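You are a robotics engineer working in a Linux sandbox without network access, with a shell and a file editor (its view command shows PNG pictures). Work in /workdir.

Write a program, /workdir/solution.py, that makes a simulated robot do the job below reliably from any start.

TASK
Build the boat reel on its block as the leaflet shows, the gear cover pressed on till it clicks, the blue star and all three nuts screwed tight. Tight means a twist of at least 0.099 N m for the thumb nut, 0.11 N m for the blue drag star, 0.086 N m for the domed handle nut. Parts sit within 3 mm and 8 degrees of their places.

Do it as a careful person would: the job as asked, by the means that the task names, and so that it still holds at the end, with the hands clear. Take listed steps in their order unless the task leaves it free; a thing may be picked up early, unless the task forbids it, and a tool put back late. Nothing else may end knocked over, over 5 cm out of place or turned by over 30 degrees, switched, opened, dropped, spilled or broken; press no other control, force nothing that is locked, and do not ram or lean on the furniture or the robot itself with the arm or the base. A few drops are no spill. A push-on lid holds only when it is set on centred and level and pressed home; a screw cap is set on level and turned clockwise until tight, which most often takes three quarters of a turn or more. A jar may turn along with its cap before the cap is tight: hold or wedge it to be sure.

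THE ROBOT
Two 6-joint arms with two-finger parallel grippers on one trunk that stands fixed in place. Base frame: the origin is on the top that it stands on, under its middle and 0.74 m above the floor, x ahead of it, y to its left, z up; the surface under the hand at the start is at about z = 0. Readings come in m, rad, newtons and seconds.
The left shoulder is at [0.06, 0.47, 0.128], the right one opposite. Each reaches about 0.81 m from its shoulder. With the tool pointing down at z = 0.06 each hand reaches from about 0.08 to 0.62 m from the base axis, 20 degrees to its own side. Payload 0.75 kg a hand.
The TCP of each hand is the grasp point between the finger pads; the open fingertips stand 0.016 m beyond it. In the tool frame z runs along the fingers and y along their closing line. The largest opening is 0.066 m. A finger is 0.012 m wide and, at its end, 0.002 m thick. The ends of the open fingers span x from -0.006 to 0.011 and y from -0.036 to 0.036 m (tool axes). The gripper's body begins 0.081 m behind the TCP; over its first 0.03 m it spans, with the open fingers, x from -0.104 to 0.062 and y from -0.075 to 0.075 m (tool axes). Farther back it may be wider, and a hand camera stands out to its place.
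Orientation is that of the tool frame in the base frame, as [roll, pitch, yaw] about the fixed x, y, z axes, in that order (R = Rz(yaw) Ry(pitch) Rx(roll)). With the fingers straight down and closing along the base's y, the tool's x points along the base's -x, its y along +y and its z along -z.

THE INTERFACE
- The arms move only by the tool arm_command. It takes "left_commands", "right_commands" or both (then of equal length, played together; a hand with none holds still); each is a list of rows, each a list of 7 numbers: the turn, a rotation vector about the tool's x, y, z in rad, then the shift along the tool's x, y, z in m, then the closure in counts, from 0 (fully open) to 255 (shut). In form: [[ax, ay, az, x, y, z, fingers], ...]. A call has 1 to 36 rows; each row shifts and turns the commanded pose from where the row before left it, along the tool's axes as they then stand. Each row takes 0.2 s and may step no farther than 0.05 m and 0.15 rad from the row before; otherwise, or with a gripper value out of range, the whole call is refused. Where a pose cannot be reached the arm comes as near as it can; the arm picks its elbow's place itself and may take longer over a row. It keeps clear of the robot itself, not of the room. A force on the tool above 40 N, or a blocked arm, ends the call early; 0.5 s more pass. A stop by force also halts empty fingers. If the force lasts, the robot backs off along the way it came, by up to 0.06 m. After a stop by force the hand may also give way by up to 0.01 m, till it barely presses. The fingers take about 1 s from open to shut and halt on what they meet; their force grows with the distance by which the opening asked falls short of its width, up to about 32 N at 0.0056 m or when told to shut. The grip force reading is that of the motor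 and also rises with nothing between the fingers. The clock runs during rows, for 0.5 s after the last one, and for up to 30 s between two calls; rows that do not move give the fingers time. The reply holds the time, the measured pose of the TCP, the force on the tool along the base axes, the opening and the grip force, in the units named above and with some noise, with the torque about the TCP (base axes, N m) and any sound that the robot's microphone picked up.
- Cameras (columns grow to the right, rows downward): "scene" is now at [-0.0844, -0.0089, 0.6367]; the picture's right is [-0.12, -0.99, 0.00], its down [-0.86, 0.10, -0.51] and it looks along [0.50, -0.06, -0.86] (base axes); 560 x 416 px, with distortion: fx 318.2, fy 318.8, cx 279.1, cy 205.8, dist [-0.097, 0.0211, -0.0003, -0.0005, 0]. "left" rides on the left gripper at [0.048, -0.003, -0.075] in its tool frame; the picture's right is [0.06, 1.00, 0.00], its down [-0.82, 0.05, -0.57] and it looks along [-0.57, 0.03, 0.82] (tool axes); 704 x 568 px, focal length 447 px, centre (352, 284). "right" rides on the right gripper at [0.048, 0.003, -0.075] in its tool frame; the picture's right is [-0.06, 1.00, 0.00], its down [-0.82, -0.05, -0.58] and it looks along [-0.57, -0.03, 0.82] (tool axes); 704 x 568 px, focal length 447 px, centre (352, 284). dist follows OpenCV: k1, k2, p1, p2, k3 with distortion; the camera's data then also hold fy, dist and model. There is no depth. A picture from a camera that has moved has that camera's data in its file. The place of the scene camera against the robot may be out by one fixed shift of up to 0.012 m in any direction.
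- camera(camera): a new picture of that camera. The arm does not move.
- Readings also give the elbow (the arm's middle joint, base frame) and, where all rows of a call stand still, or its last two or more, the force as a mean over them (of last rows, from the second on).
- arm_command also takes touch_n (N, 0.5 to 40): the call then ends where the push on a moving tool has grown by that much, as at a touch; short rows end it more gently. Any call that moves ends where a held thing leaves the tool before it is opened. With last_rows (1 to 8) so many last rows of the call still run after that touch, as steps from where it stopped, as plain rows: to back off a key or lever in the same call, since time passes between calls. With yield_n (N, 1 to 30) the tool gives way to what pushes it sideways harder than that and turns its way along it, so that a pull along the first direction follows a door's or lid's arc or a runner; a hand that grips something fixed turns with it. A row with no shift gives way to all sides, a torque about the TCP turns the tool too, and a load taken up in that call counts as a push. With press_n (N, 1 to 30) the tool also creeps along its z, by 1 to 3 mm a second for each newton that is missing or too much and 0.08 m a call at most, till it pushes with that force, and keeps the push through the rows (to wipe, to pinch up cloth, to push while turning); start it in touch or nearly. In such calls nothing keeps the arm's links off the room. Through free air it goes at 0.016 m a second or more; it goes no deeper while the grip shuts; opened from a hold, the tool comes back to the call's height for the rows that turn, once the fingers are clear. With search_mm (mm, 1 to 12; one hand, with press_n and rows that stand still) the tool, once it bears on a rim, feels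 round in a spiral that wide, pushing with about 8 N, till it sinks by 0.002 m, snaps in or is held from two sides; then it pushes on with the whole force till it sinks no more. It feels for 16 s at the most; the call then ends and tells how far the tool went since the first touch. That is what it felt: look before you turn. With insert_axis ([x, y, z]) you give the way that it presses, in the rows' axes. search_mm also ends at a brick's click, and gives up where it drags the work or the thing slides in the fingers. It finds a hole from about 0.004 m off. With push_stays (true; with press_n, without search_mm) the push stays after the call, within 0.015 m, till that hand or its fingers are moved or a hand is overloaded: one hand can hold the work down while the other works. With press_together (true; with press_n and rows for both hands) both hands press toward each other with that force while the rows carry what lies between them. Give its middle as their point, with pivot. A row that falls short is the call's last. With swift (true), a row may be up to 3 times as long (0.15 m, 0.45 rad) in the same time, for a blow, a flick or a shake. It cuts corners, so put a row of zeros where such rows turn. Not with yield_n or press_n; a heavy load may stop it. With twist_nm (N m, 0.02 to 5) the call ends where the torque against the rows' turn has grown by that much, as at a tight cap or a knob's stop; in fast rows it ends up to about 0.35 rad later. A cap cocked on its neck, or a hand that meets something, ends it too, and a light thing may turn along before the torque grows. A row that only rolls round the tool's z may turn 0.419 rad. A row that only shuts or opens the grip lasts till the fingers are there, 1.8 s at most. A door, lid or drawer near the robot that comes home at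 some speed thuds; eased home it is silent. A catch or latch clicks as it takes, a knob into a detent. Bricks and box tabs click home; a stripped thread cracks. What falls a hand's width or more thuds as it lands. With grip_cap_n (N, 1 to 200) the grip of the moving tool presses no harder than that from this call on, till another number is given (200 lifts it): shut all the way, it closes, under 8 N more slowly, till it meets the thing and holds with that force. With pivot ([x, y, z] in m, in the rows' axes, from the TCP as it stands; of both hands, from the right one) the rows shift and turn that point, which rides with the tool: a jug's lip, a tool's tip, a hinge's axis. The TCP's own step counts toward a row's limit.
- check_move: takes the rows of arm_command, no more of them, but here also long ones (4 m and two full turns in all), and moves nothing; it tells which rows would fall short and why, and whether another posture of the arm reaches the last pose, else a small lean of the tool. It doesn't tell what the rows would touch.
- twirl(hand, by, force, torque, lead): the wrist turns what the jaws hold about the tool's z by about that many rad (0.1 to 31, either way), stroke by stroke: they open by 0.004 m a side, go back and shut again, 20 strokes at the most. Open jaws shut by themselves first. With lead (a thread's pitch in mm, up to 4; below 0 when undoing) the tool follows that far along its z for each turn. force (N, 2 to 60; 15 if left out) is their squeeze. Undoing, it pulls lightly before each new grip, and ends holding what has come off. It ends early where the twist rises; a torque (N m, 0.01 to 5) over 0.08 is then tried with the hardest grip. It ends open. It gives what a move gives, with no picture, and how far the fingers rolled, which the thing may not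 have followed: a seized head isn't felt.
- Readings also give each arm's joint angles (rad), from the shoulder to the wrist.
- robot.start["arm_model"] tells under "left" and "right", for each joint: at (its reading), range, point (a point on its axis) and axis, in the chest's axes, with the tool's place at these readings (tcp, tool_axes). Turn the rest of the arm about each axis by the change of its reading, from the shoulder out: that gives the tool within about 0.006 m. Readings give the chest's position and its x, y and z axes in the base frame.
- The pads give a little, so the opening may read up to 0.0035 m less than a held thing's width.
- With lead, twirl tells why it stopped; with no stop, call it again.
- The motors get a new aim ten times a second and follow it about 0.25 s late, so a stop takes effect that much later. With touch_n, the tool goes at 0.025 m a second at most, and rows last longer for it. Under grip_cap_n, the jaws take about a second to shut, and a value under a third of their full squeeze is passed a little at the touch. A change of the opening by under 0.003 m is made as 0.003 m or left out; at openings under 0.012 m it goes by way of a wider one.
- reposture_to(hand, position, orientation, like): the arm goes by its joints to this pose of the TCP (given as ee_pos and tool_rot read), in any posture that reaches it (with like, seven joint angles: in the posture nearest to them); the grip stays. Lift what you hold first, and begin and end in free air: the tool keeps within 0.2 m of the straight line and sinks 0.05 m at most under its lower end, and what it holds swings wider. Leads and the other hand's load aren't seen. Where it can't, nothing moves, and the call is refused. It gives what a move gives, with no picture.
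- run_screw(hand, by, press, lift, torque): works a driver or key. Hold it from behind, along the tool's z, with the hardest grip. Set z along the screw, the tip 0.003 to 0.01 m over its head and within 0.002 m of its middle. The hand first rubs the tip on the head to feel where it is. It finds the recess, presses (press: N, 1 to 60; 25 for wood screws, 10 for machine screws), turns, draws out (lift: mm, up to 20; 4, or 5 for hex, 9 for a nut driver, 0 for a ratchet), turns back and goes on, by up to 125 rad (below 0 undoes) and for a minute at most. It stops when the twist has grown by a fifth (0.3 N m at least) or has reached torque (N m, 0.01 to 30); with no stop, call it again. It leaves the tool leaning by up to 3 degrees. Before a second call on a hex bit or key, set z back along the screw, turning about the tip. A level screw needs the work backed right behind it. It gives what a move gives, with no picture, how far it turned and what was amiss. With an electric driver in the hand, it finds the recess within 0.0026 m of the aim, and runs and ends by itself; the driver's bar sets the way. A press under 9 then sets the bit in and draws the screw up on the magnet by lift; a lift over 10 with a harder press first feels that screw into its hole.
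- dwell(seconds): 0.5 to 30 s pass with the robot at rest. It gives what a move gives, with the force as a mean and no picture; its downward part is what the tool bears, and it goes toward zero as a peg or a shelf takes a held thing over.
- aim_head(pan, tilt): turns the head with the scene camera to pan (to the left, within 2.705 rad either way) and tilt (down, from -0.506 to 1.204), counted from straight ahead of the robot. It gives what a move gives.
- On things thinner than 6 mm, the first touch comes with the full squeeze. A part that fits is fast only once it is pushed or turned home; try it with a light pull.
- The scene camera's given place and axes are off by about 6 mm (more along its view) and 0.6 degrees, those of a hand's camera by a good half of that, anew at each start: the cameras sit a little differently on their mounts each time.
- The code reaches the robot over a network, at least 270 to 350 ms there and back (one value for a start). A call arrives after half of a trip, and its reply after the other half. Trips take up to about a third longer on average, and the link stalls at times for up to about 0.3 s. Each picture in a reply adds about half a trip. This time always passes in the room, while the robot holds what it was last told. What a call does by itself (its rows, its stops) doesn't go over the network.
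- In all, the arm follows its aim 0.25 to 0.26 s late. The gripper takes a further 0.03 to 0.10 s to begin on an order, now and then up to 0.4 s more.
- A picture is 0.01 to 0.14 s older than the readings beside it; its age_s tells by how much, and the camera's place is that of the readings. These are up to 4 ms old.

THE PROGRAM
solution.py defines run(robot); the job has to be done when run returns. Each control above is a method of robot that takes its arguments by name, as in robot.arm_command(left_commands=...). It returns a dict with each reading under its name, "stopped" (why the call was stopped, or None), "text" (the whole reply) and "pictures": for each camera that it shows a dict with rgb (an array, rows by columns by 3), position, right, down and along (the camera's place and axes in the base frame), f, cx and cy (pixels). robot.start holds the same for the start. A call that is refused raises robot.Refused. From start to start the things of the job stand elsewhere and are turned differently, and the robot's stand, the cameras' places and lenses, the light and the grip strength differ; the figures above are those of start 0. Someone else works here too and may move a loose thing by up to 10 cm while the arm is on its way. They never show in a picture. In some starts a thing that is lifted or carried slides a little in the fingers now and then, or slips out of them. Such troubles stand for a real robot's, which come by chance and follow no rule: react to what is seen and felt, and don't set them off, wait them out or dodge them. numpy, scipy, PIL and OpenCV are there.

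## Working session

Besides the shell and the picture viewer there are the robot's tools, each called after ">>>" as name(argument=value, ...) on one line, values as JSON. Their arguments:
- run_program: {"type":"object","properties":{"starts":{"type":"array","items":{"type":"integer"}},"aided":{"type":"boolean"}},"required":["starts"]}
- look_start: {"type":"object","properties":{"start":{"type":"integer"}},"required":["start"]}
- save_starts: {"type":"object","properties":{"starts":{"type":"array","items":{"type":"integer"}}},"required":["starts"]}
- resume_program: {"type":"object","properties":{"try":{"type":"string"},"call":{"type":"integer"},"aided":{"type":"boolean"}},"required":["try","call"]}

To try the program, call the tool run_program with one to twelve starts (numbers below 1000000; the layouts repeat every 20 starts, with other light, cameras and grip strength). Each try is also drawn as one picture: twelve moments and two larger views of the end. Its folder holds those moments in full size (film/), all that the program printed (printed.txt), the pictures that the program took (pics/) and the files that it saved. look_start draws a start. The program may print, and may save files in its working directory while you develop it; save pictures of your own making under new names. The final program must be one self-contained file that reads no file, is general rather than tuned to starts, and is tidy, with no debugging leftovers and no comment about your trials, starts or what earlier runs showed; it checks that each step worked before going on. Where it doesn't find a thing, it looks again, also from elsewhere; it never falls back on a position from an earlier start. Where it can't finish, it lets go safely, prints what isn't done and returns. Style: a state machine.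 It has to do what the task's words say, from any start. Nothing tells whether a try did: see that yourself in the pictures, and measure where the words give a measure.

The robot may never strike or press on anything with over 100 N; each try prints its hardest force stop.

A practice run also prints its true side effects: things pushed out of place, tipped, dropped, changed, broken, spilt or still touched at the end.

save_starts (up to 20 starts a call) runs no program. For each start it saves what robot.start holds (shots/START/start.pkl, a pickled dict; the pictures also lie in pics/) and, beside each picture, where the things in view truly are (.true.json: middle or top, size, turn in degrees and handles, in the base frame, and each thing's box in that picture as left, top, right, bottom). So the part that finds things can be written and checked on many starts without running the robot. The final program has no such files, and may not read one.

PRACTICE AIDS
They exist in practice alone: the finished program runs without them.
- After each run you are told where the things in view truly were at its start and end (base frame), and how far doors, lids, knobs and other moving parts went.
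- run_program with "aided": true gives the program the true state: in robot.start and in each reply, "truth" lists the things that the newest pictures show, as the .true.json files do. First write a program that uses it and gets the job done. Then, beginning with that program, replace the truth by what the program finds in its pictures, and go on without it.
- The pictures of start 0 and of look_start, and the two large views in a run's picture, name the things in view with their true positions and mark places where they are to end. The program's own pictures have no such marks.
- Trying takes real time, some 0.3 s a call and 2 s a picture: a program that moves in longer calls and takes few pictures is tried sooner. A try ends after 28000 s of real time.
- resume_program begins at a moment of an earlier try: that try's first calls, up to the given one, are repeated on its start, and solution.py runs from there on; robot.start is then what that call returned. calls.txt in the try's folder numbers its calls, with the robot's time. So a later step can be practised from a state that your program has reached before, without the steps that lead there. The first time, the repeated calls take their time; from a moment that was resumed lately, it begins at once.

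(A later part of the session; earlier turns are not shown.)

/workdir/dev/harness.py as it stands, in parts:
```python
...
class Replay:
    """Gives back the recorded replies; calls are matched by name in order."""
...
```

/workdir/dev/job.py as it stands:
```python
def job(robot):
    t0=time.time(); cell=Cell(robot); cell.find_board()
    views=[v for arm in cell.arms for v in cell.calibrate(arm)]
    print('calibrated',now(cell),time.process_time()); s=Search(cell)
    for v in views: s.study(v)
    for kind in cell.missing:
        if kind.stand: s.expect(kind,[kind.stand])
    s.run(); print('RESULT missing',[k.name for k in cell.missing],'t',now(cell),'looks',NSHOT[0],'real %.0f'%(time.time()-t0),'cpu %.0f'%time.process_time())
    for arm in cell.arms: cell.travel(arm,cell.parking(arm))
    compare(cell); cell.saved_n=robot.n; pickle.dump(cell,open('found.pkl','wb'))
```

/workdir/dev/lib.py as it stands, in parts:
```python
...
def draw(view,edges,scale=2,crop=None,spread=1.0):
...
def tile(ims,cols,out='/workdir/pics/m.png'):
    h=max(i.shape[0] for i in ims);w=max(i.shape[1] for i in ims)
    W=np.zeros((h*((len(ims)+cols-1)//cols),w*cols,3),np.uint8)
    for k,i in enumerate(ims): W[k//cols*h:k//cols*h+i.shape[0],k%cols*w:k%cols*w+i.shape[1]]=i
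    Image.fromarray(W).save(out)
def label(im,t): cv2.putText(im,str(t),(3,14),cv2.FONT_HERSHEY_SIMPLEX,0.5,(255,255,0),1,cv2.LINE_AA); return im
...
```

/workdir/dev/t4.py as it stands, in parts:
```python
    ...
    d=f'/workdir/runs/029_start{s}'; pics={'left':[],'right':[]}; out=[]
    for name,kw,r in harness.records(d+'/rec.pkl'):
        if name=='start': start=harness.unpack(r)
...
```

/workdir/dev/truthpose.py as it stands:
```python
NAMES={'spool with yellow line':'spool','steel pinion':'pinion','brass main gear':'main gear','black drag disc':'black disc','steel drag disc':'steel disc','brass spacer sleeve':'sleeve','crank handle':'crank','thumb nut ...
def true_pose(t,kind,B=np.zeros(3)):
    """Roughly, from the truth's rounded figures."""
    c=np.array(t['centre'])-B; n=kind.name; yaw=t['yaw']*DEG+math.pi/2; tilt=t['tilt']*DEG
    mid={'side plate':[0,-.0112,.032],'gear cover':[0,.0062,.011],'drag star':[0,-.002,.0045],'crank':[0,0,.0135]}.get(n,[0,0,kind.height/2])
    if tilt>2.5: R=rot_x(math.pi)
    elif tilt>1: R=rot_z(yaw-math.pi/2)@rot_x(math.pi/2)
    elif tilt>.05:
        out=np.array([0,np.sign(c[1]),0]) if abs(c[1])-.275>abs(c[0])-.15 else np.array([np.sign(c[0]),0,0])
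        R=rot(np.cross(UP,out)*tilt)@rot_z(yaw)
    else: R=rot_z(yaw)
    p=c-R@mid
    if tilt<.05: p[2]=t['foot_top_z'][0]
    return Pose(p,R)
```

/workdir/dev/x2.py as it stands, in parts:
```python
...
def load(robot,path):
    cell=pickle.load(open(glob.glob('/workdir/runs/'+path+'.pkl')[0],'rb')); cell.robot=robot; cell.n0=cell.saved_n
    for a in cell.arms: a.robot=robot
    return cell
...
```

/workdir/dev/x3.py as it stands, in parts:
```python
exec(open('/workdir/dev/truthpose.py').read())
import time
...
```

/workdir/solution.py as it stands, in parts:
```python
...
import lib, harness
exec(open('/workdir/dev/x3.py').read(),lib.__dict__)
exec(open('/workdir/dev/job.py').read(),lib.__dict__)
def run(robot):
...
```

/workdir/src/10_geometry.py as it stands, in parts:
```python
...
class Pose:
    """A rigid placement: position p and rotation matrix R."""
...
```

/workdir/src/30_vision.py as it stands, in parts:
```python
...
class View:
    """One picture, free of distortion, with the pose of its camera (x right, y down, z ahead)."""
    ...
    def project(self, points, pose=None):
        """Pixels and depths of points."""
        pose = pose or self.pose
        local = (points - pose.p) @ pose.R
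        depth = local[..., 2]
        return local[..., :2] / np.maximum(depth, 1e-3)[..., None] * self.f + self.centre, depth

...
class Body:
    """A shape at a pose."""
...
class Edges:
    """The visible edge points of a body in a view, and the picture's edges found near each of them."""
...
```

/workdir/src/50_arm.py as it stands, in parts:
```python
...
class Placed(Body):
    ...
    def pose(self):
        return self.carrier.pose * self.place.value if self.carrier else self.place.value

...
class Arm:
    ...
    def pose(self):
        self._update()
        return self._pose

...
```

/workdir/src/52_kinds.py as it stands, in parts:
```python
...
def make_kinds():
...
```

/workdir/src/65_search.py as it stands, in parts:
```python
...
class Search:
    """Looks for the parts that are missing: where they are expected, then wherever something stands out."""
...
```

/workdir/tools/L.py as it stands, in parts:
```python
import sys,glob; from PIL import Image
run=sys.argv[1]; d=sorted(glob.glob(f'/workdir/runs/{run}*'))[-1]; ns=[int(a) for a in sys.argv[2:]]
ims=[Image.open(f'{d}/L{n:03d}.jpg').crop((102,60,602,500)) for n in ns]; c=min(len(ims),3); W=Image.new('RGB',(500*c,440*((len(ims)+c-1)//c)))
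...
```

>>> run_program(starts=[0,3,4,6,7,12], aided=true)

```text
start 0: the program ran to its end; ended at 490 s after 153 calls; force stops 0; side effects: none; picture: runs/030_start0/film.png
truly, at the start (base frame, m): spool with yellow line middle [0.159, 0.206, 0.034], turned 8.0 degrees; side plate middle [0.29, 0.128, 0.053], turned -90.0 degrees; steel pinion middle [0.379, -0.131, 0.021], turned 68.0 degrees; brass main gear middle [0.38, 0.12, 0.019], turned -90.0 degrees; black drag disc middle [0.375, 0.035, 0.023], turned -90.0 degrees; steel drag disc middle [0.375, -0.05, 0.023], turned -90.0 degrees; brass spacer sleeve middle [0.324, -0.324, 0.022], turned -74.0 degrees; crank handle middle [0.37, -0.2, 0.034], turned -90.0 degrees; thumb nut middle [0.305, 0.257, 0.008], turned -80.0 degrees; thumb nut middle [0.265, 0.275, 0.008], turned -56.0 degrees; black gear cover middle [0.267, -0.337, 0.021], turned -90.0 degrees; blue drag star middle [0.19, -0.246, 0.026], turned -90.0 degrees; domed handle nut middle [0.1, -0.223, 0.007], turned -4.0 degrees; boat reel frame middle [0.23, -0.058, 0.061], turned -90.0 degrees; boat reel board middle [0.29, -0.05, 0.013], turned -90.0 degrees; boat reel leaflet middle [0.56, -0.033, 0.133], turned -88.0 degrees
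truly, at the end (base frame, m): spool with yellow line middle [0.159, 0.206, 0.034], turned 8.0 degrees; side plate middle [0.29, 0.128, 0.053], turned -90.0 degrees; steel pinion middle [0.379, -0.131, 0.021], turned 68.0 degrees; brass main gear middle [0.38, 0.12, 0.019], turned -90.0 degrees; black drag disc middle [0.375, 0.035, 0.023], turned -90.0 degrees; steel drag disc middle [0.375, -0.05, 0.023], turned -90.0 degrees; brass spacer sleeve middle [0.324, -0.324, 0.022], turned -74.0 degrees; crank handle middle [0.37, -0.2, 0.034], turned -90.0 degrees; thumb nut middle [0.305, 0.257, 0.008], turned -80.0 degrees; thumb nut middle [0.265, 0.275, 0.008], turned -56.0 degrees; black gear cover middle [0.267, -0.337, 0.021], turned -90.0 degrees; blue drag star middle [0.19, -0.246, 0.026], turned -90.0 degrees; domed handle nut middle [0.1, -0.223, 0.007], turned -4.0 degrees

start 3: the program ran to its end; ended at 660 s after 198 calls; force stops 0; side effects: none; picture: runs/030_start3/film.png
truly, at the start (base frame, m): spool with yellow line middle [0.141, 0.334, 0.02], turned 88.0 degrees; side plate middle [0.24, 0.178, 0.053], turned -90.0 degrees; steel pinion middle [0.3, 0.049, 0.021], turned 58.0 degrees; brass main gear middle [0.33, 0.17, 0.019], turned -90.0 degrees; black drag disc middle [0.325, 0.085, 0.023], turned -90.0 degrees; steel drag disc middle [0.325, 0.0, 0.023], turned -90.0 degrees; brass spacer sleeve middle [0.169, 0.085, 0.022], turned 119.0 degrees; crank handle middle [0.32, -0.15, 0.034], turned -90.0 degrees; thumb nut middle [0.072, -0.122, 0.008], turned -120.0 degrees; thumb nut middle [0.12, 0.303, 0.008], turned -149.0 degrees; black gear cover middle [0.263, -0.303, 0.018], turned 103.0 degrees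; blue drag star middle [0.14, -0.196, 0.026], turned -90.0 degrees; domed handle nut middle [0.093, -0.078, 0.021], turned -177.0 degrees; boat reel leaflet middle [0.518, -0.056, 0.133], turned -93.0 degrees
truly, at the end (base frame, m): spool with yellow line middle [0.141, 0.334, 0.02], turned 88.0 degrees; side plate middle [0.24, 0.178, 0.053], turned -90.0 degrees; steel pinion middle [0.3, 0.049, 0.021], turned 58.0 degrees; brass main gear middle [0.33, 0.17, 0.019], turned -90.0 degrees; black drag disc middle [0.325, 0.085, 0.023], turned -90.0 degrees; steel drag disc middle [0.325, 0.0, 0.023], turned -90.0 degrees; brass spacer sleeve middle [0.169, 0.085, 0.022], turned 119.0 degrees; crank handle middle [0.32, -0.15, 0.034], turned -90.0 degrees; thumb nut middle [0.072, -0.122, 0.008], turned -120.0 degrees; thumb nut middle [0.12, 0.303, 0.008], turned -149.0 degrees; black gear cover middle [0.263, -0.303, 0.018], turned 103.0 degrees; blue drag star middle [0.14, -0.196, 0.026], turned -90.0 degrees; domed handle nut middle [0.093, -0.078, 0.021], turned -177.0 degrees

start 4: the program ran to its end; ended at 414 s after 132 calls; force stops 0; side effects: none; picture: runs/030_start4/film.png
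truly, at the start (base frame, m): spool with yellow line middle [0.062, 0.232, 0.02], turned 111.0 degrees; side plate middle [0.24, 0.178, 0.053], turned -90.0 degrees; steel pinion middle [0.362, 0.102, 0.021], turned 124.0 degrees; brass main gear middle [0.33, 0.17, 0.019], turned -90.0 degrees; black drag disc middle [0.325, 0.085, 0.023], turned -90.0 degrees; steel drag disc middle [0.325, 0.0, 0.023], turned -90.0 degrees; brass spacer sleeve middle [0.095, 0.15, 0.022], turned -58.0 degrees; crank handle middle [0.32, -0.15, 0.034], turned -90.0 degrees; thumb nut middle [0.21, 0.321, 0.008], turned 101.0 degrees; thumb nut middle [0.423, 0.04, 0.008], turned 64.0 degrees; black gear cover middle [0.171, -0.283, 0.022], turned 62.0 degrees; blue drag star middle [0.14, -0.196, 0.026], turned -90.0 degrees; domed handle nut middle [0.091, -0.026, 0.021], turned -139.0 degrees
truly, at the end (base frame, m): spool with yellow line middle [0.062, 0.232, 0.02], turned 111.0 degrees; side plate middle [0.24, 0.178, 0.053], turned -90.0 degrees; steel pinion middle [0.362, 0.102, 0.021], turned 124.0 degrees; brass main gear middle [0.33, 0.17, 0.019], turned -90.0 degrees; black drag disc middle [0.325, 0.085, 0.023], turned -90.0 degrees; steel drag disc middle [0.325, 0.0, 0.023], turned -90.0 degrees; brass spacer sleeve middle [0.095, 0.15, 0.022], turned -58.0 degrees; crank handle middle [0.32, -0.15, 0.034], turned -90.0 degrees; thumb nut middle [0.21, 0.321, 0.008], turned 101.0 degrees; thumb nut middle [0.423, 0.04, 0.008], turned 64.0 degrees; black gear cover middle [0.171, -0.283, 0.022], turned 62.0 degrees; blue drag star middle [0.14, -0.196, 0.026], turned -90.0 degrees; domed handle nut middle [0.091, -0.026, 0.021], turned -139.0 degrees

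start 6: the program ran to its end; ended at 473 s after 144 calls; force stops 0; side effects: none; picture: runs/030_start6/film.png
truly, at the start (base frame, m): spool with yellow line middle [0.145, 0.175, 0.034], turned -90.0 degrees; side plate middle [0.24, 0.228, 0.053], turned -90.0 degrees; steel pinion middle [0.285, 0.107, 0.021], turned 125.0 degrees; brass main gear middle [0.33, 0.22, 0.019], turned -90.0 degrees; black drag disc middle [0.325, 0.135, 0.023], turned -90.0 degrees; steel drag disc middle [0.325, 0.05, 0.023], turned -90.0 degrees; brass spacer sleeve middle [0.267, -0.246, 0.008], turned 61.0 degrees; crank handle middle [0.32, -0.1, 0.034], turned -90.0 degrees; thumb nut middle [0.276, 0.309, 0.022], turned 153.0 degrees; thumb nut middle [0.08, 0.319, 0.007], turned -88.0 degrees; black gear cover middle [0.061, -0.182, 0.018], turned 175.0 degrees; blue drag star middle [0.14, -0.146, 0.026], turned -90.0 degrees; domed handle nut middle [0.213, -0.237, 0.007], turned -130.0 degrees; boat reel leaflet middle [0.51, -0.001, 0.133], turned -90.0 degrees; boat reel board middle [0.24, 0.05, 0.013], turned -90.0 degrees; boat reel frame middle [0.18, 0.042, 0.061], turned -90.0 degrees
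truly, at the end (base frame, m): spool with yellow line middle [0.145, 0.175, 0.034], turned -90.0 degrees; side plate middle [0.24, 0.228, 0.053], turned -90.0 degrees; steel pinion middle [0.285, 0.107, 0.021], turned 125.0 degrees; brass main gear middle [0.33, 0.22, 0.019], turned -90.0 degrees; black drag disc middle [0.325, 0.135, 0.023], turned -90.0 degrees; steel drag disc middle [0.325, 0.05, 0.023], turned -90.0 degrees; brass spacer sleeve middle [0.267, -0.246, 0.008], turned 61.0 degrees; crank handle middle [0.32, -0.1, 0.034], turned -90.0 degrees; thumb nut middle [0.276, 0.309, 0.022], turned 153.0 degrees; thumb nut middle [0.08, 0.319, 0.007], turned -88.0 degrees; black gear cover middle [0.061, -0.182, 0.018], turned 175.0 degrees; blue drag star middle [0.14, -0.146, 0.026], turned -90.0 degrees; domed handle nut middle [0.213, -0.237, 0.007], turned -130.0 degrees

start 7: the program ran to its end; ended at 426 s after 138 calls; force stops 0; side effects: none; picture: runs/030_start7/film.png
truly, at the start (base frame, m): spool with yellow line middle [0.111, 0.158, 0.034], turned 142.0 degrees; side plate middle [0.24, 0.178, 0.053], turned -90.0 degrees; steel pinion middle [0.289, 0.037, 0.021], turned -51.0 degrees; brass main gear middle [0.33, 0.17, 0.019], turned -90.0 degrees; black drag disc middle [0.325, 0.085, 0.023], turned -90.0 degrees; steel drag disc middle [0.325, 0.0, 0.023], turned -90.0 degrees; brass spacer sleeve middle [0.085, -0.285, 0.007], turned -27.0 degrees; crank handle middle [0.32, -0.15, 0.034], turned -90.0 degrees; thumb nut middle [0.338, 0.249, 0.022], turned -150.0 degrees; thumb nut middle [0.074, 0.272, 0.008], turned -29.0 degrees; black gear cover middle [0.277, -0.295, 0.019], turned -40.0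 degrees; blue drag star middle [0.14, -0.196, 0.026], turned -90.0 degrees; domed handle nut middle [0.219, -0.137, 0.021], turned -18.0 degrees; boat reel leaflet middle [0.518, 0.056, 0.133], turned -94.0 degrees; boat reel board middle [0.24, 0.0, 0.013], turned -90.0 degrees; boat reel frame middle [0.18, -0.008, 0.061], turned -90.0 degrees
truly, at the end (base frame, m): spool with yellow line middle [0.111, 0.158, 0.034], turned 142.0 degrees; side plate middle [0.24, 0.178, 0.053], turned -90.0 degrees; steel pinion middle [0.289, 0.037, 0.021], turned -51.0 degrees; brass main gear middle [0.33, 0.17, 0.019], turned -90.0 degrees; black drag disc middle [0.325, 0.085, 0.023], turned -90.0 degrees; steel drag disc middle [0.325, 0.0, 0.023], turned -90.0 degrees; brass spacer sleeve middle [0.085, -0.285, 0.007], turned -27.0 degrees; crank handle middle [0.32, -0.15, 0.034], turned -90.0 degrees; thumb nut middle [0.338, 0.249, 0.022], turned -150.0 degrees; thumb nut middle [0.074, 0.272, 0.008], turned -29.0 degrees; black gear cover middle [0.277, -0.295, 0.019], turned -40.0 degrees; blue drag star middle [0.14, -0.196, 0.026], turned -90.0 degrees; domed handle nut middle [0.219, -0.137, 0.021], turned -18.0 degrees

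start 12: the program ran to its end; ended at 495 s after 153 calls; force stops 0; side effects: none; picture: runs/030_start12/film.png
truly, at the start (base frame, m): spool with yellow line middle [0.124, 0.303, 0.02], turned 165.0 degrees; side plate middle [0.24, 0.178, 0.053], turned -90.0 degrees; steel pinion middle [0.266, 0.012, 0.021], turned 18.0 degrees; brass main gear middle [0.33, 0.17, 0.019], turned -90.0 degrees; black drag disc middle [0.325, 0.085, 0.023], turned -90.0 degrees; steel drag disc middle [0.325, 0.0, 0.023], turned -90.0 degrees; brass spacer sleeve middle [0.366, -0.224, 0.022], turned -129.0 degrees; crank handle middle [0.32, -0.15, 0.034], turned -90.0 degrees; thumb nut middle [0.246, 0.286, 0.007], turned 0.0 degrees; thumb nut middle [0.335, 0.218, 0.022], turned -2.0 degrees; black gear cover middle [0.257, -0.287, 0.021], turned 90.0 degrees; blue drag star middle [0.14, -0.196, 0.026], turned -90.0 degrees; domed handle nut middle [0.162, -0.292, 0.007], turned -4.0 degrees; boat reel leaflet middle [0.521, -0.061, 0.133], turned -87.0 degrees; boat reel board middle [0.24, 0.0, 0.013], turned -90.0 degrees; boat reel frame middle [0.18, -0.008, 0.061], turned -90.0 degrees
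truly, at the end (base frame, m): spool with yellow line middle [0.124, 0.303, 0.02], turned 165.0 degrees; side plate middle [0.24, 0.178, 0.053], turned -90.0 degrees; steel pinion middle [0.266, 0.012, 0.021], turned 18.0 degrees; brass main gear middle [0.33, 0.17, 0.019], turned -90.0 degrees; black drag disc middle [0.325, 0.085, 0.023], turned -90.0 degrees; steel drag disc middle [0.325, 0.0, 0.023], turned -90.0 degrees; brass spacer sleeve middle [0.366, -0.224, 0.022], turned -129.0 degrees; crank handle middle [0.32, -0.15, 0.034], turned -90.0 degrees; thumb nut middle [0.246, 0.286, 0.007], turned 0.0 degrees; thumb nut middle [0.264, 0.242, 0.022], turned -24.0 degrees; black gear cover middle [0.257, -0.287, 0.021], turned 90.0 degrees; blue drag star middle [0.14, -0.196, 0.026], turned -90.0 degrees; domed handle nut middle [0.162, -0.292, 0.007], turned -4.0 degrees
```

```bash
cd /workdir; for s in 0 3 4 6 7 12; do echo "== $s"; grep -E "calibrated|RESULT|CMP|Error|Trace" runs/030_start$s/log.txt; done; grep -E "note" runs/030_start3/log.txt | cut -c1-190; grep -E "note" runs/030_start12/log.txt | cut -c1-190
```

```text
== 0
calibrated 106.0 7.620734852
RESULT missing [] t 474.6 looks 55 real 438 cpu 41
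== 3
calibrated 105.4 7.790269479
RESULT missing ['thumb nut'] t 648.3 looks 76 real 627 cpu 58
  CMP OFF thumb nut [ -47.6 -424.6   -0.5] 0 180
== 4
calibrated 102.0 6.675065902
RESULT missing [] t 403.1 looks 47 real 384 cpu 35
== 6
calibrated 106.8 7.787925937
RESULT missing [] t 458.6 looks 51 real 457 cpu 40
== 7
calibrated 100.8 6.833147876
RESULT missing [] t 414.2 looks 51 real 420 cpu 34
== 12
calibrated 109.7 7.580519815
RESULT missing [] t 481.3 looks 57 real 495 cpu 52
  note t=121 look 11: expect side plate@[  0. 179.  53.] t0 w0.94 e40.4 | 
  note t=121 look 11: expect main gear@[ 90. 170.  19.] t0 w0.81 e5.4 | 
  note t=121 look 11: expect black disc@[85. 85. 23.] t0 w0.83 e11.9 | 
  note t=121 look 11: expect steel disc@[85. -0. 23.] t0 w0.97 e13.5 | 
  note t=136 look 12: expect drag star@[-100. -197.   25.] t0 w0.93 e26.5 | 
  note t=148 look 14: expect crank@[  80. -150.   33.] t1 w0.78 e24.6 | 
  note t=152 look 15: follow pinion@[60. 49. 21.] t0 w0.81 e4.5 | thumb nut@[64. 51. 21.] t180 w0.58 e2.6 | pinion@[64. 50. 20.] t90 w0.64 e1.7 | 
  note t=174 look 16: follow sleeve@[-71.  85.  22.] t0 w0.94 e12.0 | sleeve@[-71.  84.  20.] t90 w0.59 e2.1 | domed nut@[-71.  85.  20.] t0 w0.59 e1.7 | 
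  note t=191 look 17: follow domed nut@[-146.  -77.   20.] t0 w0.94 e8.2 | domed nut@[-146.  -79.   21.] t90 w0.69 e3.2 | thumb nut@[-144.  -76.   21.] t90 w0.01 e-11.4 | 
  note t=196 look 18: follow thumb nut@[-168. -122.    7.] t0 w0.96 e13.3 | thumb nut@[-168. -122.    8.] t179 w0.68 e6.3 | thumb nut@[-169. -122.    7.] t90 w0.65 e3.5 | 
  note t=219 look 20: follow spool@[-99. 334.  20.] t0 w0.93 e29.9 | spool@[-102.  333.   20.] t92 w0.35 e-10.2 | gear cover@[-105.  338.   14.] t4 w0.37 e-12.5 | 
  note t=254 look 24: follow gear cover@[  24. -303.   18.] t14 w0.96 e46.1 | thumb nut@[  23. -307.    8.] t180 w0.60 e3.1 | thumb nut@[  23. -306.    8.] t0 w0.60 e2.6 | 
  note t=542 look 62: follow [  3. 589.  14.]
  note t=548 look 63: follow thumb nut@[  9. 640.   7.] t90 w0.42 e-2.7 | 
  note t=558 look 64: follow crank@[ 45. 611.  12.] t1 w0.40 e-8.0 | 
  note t=564 look 65: follow thumb nut@[ 74. 656.   7.] t90 w0.32 e-4.7 | 
  note t=571 look 66: follow [ 62. 615.  14.]
  note t=579 look 67: follow thumb nut@[103. 642.   7.] t90 w0.39 e-3.4 | 
  note t=587 look 68: follow [ 84. 653.  14.]
  note t=602 look 70: follow thumb nut@[108. 662.   7.] t90 w0.48 e-0.6 | 
  note t=619 look 72: follow thumb nut@[107. 674.   7.] t90 w0.46 e-1.3 | 
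  note t=625 look 73: follow [173. 615.  14.]
  note t=633 look 74: follow thumb nut@[189. 624.   7.] t90 w0.43 e-1.9 | 
  note t=642 look 75: follow [158. 642.  14.]
  note t=648 look 76: follow thumb nut@[125. 607.   7.] t91 w0.48 e-0.6 | 
  note t=110 look 10: expect side plate@[  0. 179.  53.] t0 w0.86 e30.6 | 
  note t=132 look 12: expect 
  note t=144 look 14: expect black disc@[85. 86. 23.] t0 w0.85 e13.5 | 
  note t=144 look 14: expect steel disc@[85.  1. 23.] t0 w0.96 e19.6 | 
  note t=164 look 16: expect drag star@[-100. -197.   25.] t0 w0.95 e37.2 | 
  note t=174 look 18: expect crank@[  80. -151.   33.] t0 w0.78 e23.9 | 
  note t=178 look 19: follow sleeve@[ 127. -224.   22.] t0 w0.93 e16.6 | sleeve@[ 127. -225.   20.] t90 w0.52 e0.5 | domed nut@[ 126. -223.   20.] t0 w0.50 e0.0 | 
  note t=193 look 21: follow pinion@[26. 12. 21.] t0 w0.81 e4.8 | thumb nut@[26. 12. 21.] t178 w0.61 e3.9 | thumb nut@[28. 12. 21.] t90 w0.59 e2.4 | 
  note t=216 look 23: follow main gear@[ 90. 170.  19.] t0 w0.73 e5.1 | domed nut@[106. 174.  21.] t90 w0.38 e-2.1 | domed nut@[101. 165.  20.] t0 w0.34 e-4.3 | 
  note t=222 look 24: follow [ 98. 219.  21.]
  note t=238 look 26: follow thumb nut@[  7. 286.   7.] t90 w0.79 e7.8 | thumb nut@[  7. 286.   7.] t180 w0.71 e7.6 | thumb nut@[  7. 286.   7.] t0 w0.73 e6.7 | 
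  note t=247 look 27: follow thumb nut@[ 25. 243.  21.] t0 w0.84 e12.0 | thumb nut@[ 25. 243.  22.] t180 w0.51 e0.3 | thumb nut@[ 26. 245.  21.] t90 w0.49 e-0.3 | 
  note t=253 look 28: follow spool@[-116.  304.   20.] t0 w0.89 e27.3 | domed nut@[-109.  280.    7.] t90 w0.46 e-0.8 | spool@[-96. 291.  24.] t90 w0.32 e-10.2 | 
  note t=261 look 29: follow domed nut@[156. 133.  14.] t90 w0.32 e-4.4 | 
  note t=275 look 30: follow domed nut@[ -78. -292.    6.] t0 w0.81 e8.4 | domed nut@[ -78. -291.    7.] t90 w0.61 e2.6 | main gear@[ -81. -291.   13.] t24 w0.31 e-5.0 | 
  note t=282 look 31: follow gear cover@[  17. -288.   22.] t21 w0.98 e29.9 | thumb nut@[  15. -283.   22.] t179 w0.58 e1.9 | thumb nut@[  15. -284.   21.] t91 w0.57 e1.1 | 
  note t=332 look 37: follow thumb nut@[  56. -283.   21.] t90 w0.41 e-2.3 | 
  note t=396 look 45: follow crank@[ 142. -236.   30.] t11 w0.36 e-6.4 | 
```

```bash
cd /workdir && cat > dev/replay.py <<'E'
import sys,time,os; sys.path.insert(0,'/workdir/dev')
import lib, harness
from lib import *
os.makedirs('/workdir/ck/rp',exist_ok=True); os.chdir('/workdir/ck/rp')
exec(open('/workdir/dev/x3.py').read(),lib.__dict__); exec(open('/workdir/dev/job.py').read(),lib.__dict__)
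def replay(run):
    try: lib.job(harness.Replay(glob.glob(f'/workdir/runs/{run}')[0]+'/rec.pkl'))
    except harness.End: pass
E
cat > dev/t7.py <<'E'
from replay import *
out=[]; _f=Search.follow; _n=Search.note; cur={}
def peek(self,point,distance,shun=(),_p=Search.peek):
    v=_p(self,point,distance,shun); cur.setdefault('views',[]).append(v); return v
Search.peek=peek
def follow(self,point,source): cur['views']=[source]; cur['on']=1; _f(self,point,source); cur['on']=0
def note(self,found):
    if cur.get('on'): out.append(dict(point=self.examined[-1],views=[(np.clip(v.rgb,0,255).astype(np.uint8),v.free,v.f,v.centre,v.pose.p,v.pose.R) for v in cur['views'] if v],found=[(s.kind.name,s.pose.p,s.pose.R,s.tipped,s.worth,s.evidence) for s in found]))
    _n(self,found)
Search.follow=follow; Search.note=note
so=sys.stdout
for s in eval(sys.argv[1]):
    out=[]; sys.stdout=open('log.txt','w'); replay(f'030_start{s}'); sys.stdout=so
    pickle.dump([o for o in out if any(f[4]>.55 for f in o['found'])],open(f'/workdir/ck/follow{s}.pkl','wb')); print(s,len(out))
E
cd dev; export OMP_NUM_THREADS=1; (python t7.py "[0,3,4]" & python t7.py "[6,7,12]"; wait); cd ..; grep -h "note.*follow" runs/030_start{0,4,6,7}/log.txt | grep -E "follow (thumb|pinion|sleeve|domed)[^|]*w0\.[5-9]" | cut -c20-170
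```

```text
6 8
7 7
12 12
0 10
3 19
4 8
8: follow pinion@[ 89. -81.  21.] t0 w0.84 e5.8 | thumb nut@[ 89. -81.  21.] t179 w0.64 e5.4 | thumb nut@[ 91. -82.  21.] t90 w0.64 e3.8 | 
0: follow domed nut@[-190. -173.    6.] t0 w0.93 e10.4 | sleeve@[-190. -174.    8.] t1 w0.64 e4.9 | sleeve@[-189. -173.    6.] t90 w0.63 e2.8 | 
2: follow sleeve@[  34. -274.   22.] t0 w0.94 e8.4 | main gear@[  35. -272.   21.] t12 w0.35 e-2.1 | thumb nut@[  34. -275.   21.] t0 w0.35 e-2.7 | 
5: follow thumb nut@[ 15. 307.   7.] t0 w0.87 e9.6 | thumb nut@[ 15. 307.   7.] t179 w0.59 e2.8 | thumb nut@[ 15. 307.   7.] t90 w0.59 e2.2 | 
6: follow thumb nut@[-25. 325.   7.] t0 w0.87 e12.8 | thumb nut@[-25. 325.   7.] t90 w0.55 e1.4 | thumb nut@[-23. 323.   8.] t180 w0.53 e1.2 | 
4: follow domed nut@[-149.  -25.   20.] t1 w0.94 e10.2 | sleeve@[-149.  -26.   22.] t0 w0.61 e3.4 | domed nut@[-150.  -26.   21.] t90 w0.63 e2.8 | 
5: follow sleeve@[-145.  150.   22.] t0 w0.94 e13.8 | sleeve@[-143.  151.   19.] t89 w0.53 e0.5 | thumb nut@[-144.  151.   17.] t90 w0.43 e-1.8 | 
6: follow pinion@[122. 102.  20.] t0 w0.84 e4.8 | thumb nut@[122. 102.  21.] t0 w0.54 e1.3 | pinion@[126. 104.  20.] t90 w0.59 e1.1 | 
7: follow thumb nut@[183.  41.   8.] t180 w0.87 e9.9 | thumb nut@[183.  42.   7.] t0 w0.78 e6.1 | thumb nut@[185.  42.   7.] t90 w0.64 e2.8 | 
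9: follow thumb nut@[-31. 321.   7.] t0 w0.88 e9.8 | thumb nut@[-31. 320.   8.] t180 w0.63 e3.8 | thumb nut@[-31. 320.   7.] t91 w0.62 e2.5 | 
6: follow pinion@[45. 57. 20.] t1 w0.85 e5.6 | thumb nut@[45. 57. 21.] t179 w0.63 e4.7 | thumb nut@[46. 58. 21.] t91 w0.57 e2.0 | 
8: follow thumb nut@[ 36. 259.  22.] t0 w0.89 e13.8 | thumb nut@[ 36. 258.  21.] t90 w0.59 e2.9 | thumb nut@[ 36. 259.  22.] t179 w0.54 e1.7 | 
9: follow domed nut@[ -26. -287.    6.] t0 w0.92 e4.4 | domed nut@[ -25. -285.    7.] t90 w0.67 e1.6 | sleeve@[ -26. -288.    6.] t90 w0.62 e1.2 | 
0: follow sleeve@[  27. -296.    8.] t0 w0.92 e13.9 | sleeve@[  29. -297.    6.] t90 w0.47 e-0.8 | thumb nut@[  30. -295.    7.] t90 w0.27 e-6.0 | 
4: follow thumb nut@[-160.  269.    7.] t90 w0.82 e8.6 | thumb nut@[-159.  269.    7.] t180 w0.74 e7.9 | thumb nut@[-160.  269.    8.] t0 w0.74 e6.9 | 
9: follow domed nut@[ -21. -138.   20.] t0 w0.90 e6.7 | domed nut@[ -21. -136.   21.] t90 w0.72 e3.6 | sleeve@[ -22. -138.   22.] t0 w0.65 e3.3 | 
0: follow pinion@[49. 37. 20.] t1 w0.83 e4.7 | thumb nut@[53. 39. 21.] t180 w0.58 e2.4 | pinion@[53. 38. 20.] t90 w0.63 e1.4 | 
2: follow thumb nut@[-166.  272.    7.] t0 w0.89 e13.5 | thumb nut@[-166.  273.    8.] t179 w0.67 e7.3 | thumb nut@[-156.  270.    7.] t91 w0.56 e2.0 |
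3: follow thumb nut@[ 98. 249.  21.] t0 w0.89 e12.5 | thumb nut@[ 99. 250.  22.] t180 w0.62 e4.9 | thumb nut@[102. 252.  21.] t90 w0.55 e1.3 | 
7: follow sleeve@[-155. -285.    6.] t90 w0.88 e6.5 | sleeve@[-154. -288.    8.] t1 w0.55 e1.1 | 
```

```bash
cd /workdir && cat > dev/t8.py <<'E'
import sys; sys.path.insert(0,'/workdir/dev')
from lib import *
K=make_kinds()
def mk(d):
    v=View.__new__(View); v.rgb=d[0].astype(np.float32); v.free,v.f,v.centre,v.pose=d[1],d[2],d[3],Pose(d[4],d[5]); v.height,v.width=v.free.shape; return v
def cases():
    for s in (0,3,4,6,7,12):
        for o in pickle.load(open(f'/workdir/ck/follow{s}.pkl','rb')):
            F=sorted(o['found'],key=lambda f:-f[5]); seen=set(); F=[f for f in F if not((f[0],round(Pose(R=f[2]).tilt)) in seen or seen.add((f[0],round(Pose(R=f[2]).tilt))))]
            yield s,[mk(d) for d in o['views'][::-1]],F
if __name__=='__main__':
  ims=[]
  for s,views,F in cases():
    if len(F)>1 and F[0][4]>.7 and F[1][5]>.6*F[0][5]:
        for f in F[:2]:
          for v in views[:2]:
            b=Body(K[f[0]].shape,Pose(f[1],f[2])); h=40; x,y=np.clip(v.project(Pose(F[0][1],F[0][2])(K[F[0][0]].middle))[0].astype(int),h,[704-h,568-h])
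            ims.append(label(draw(v,[Edges(v,b,[],3)],3,(x-h,y-h,x+h,y+h)),f'{s} {f[0]} {b.pose.tilt/DEG:.0f} {f[4]:.2f}'))
  tile(ims,8)
E
python dev/t8.py
```

```text
(no output)
```

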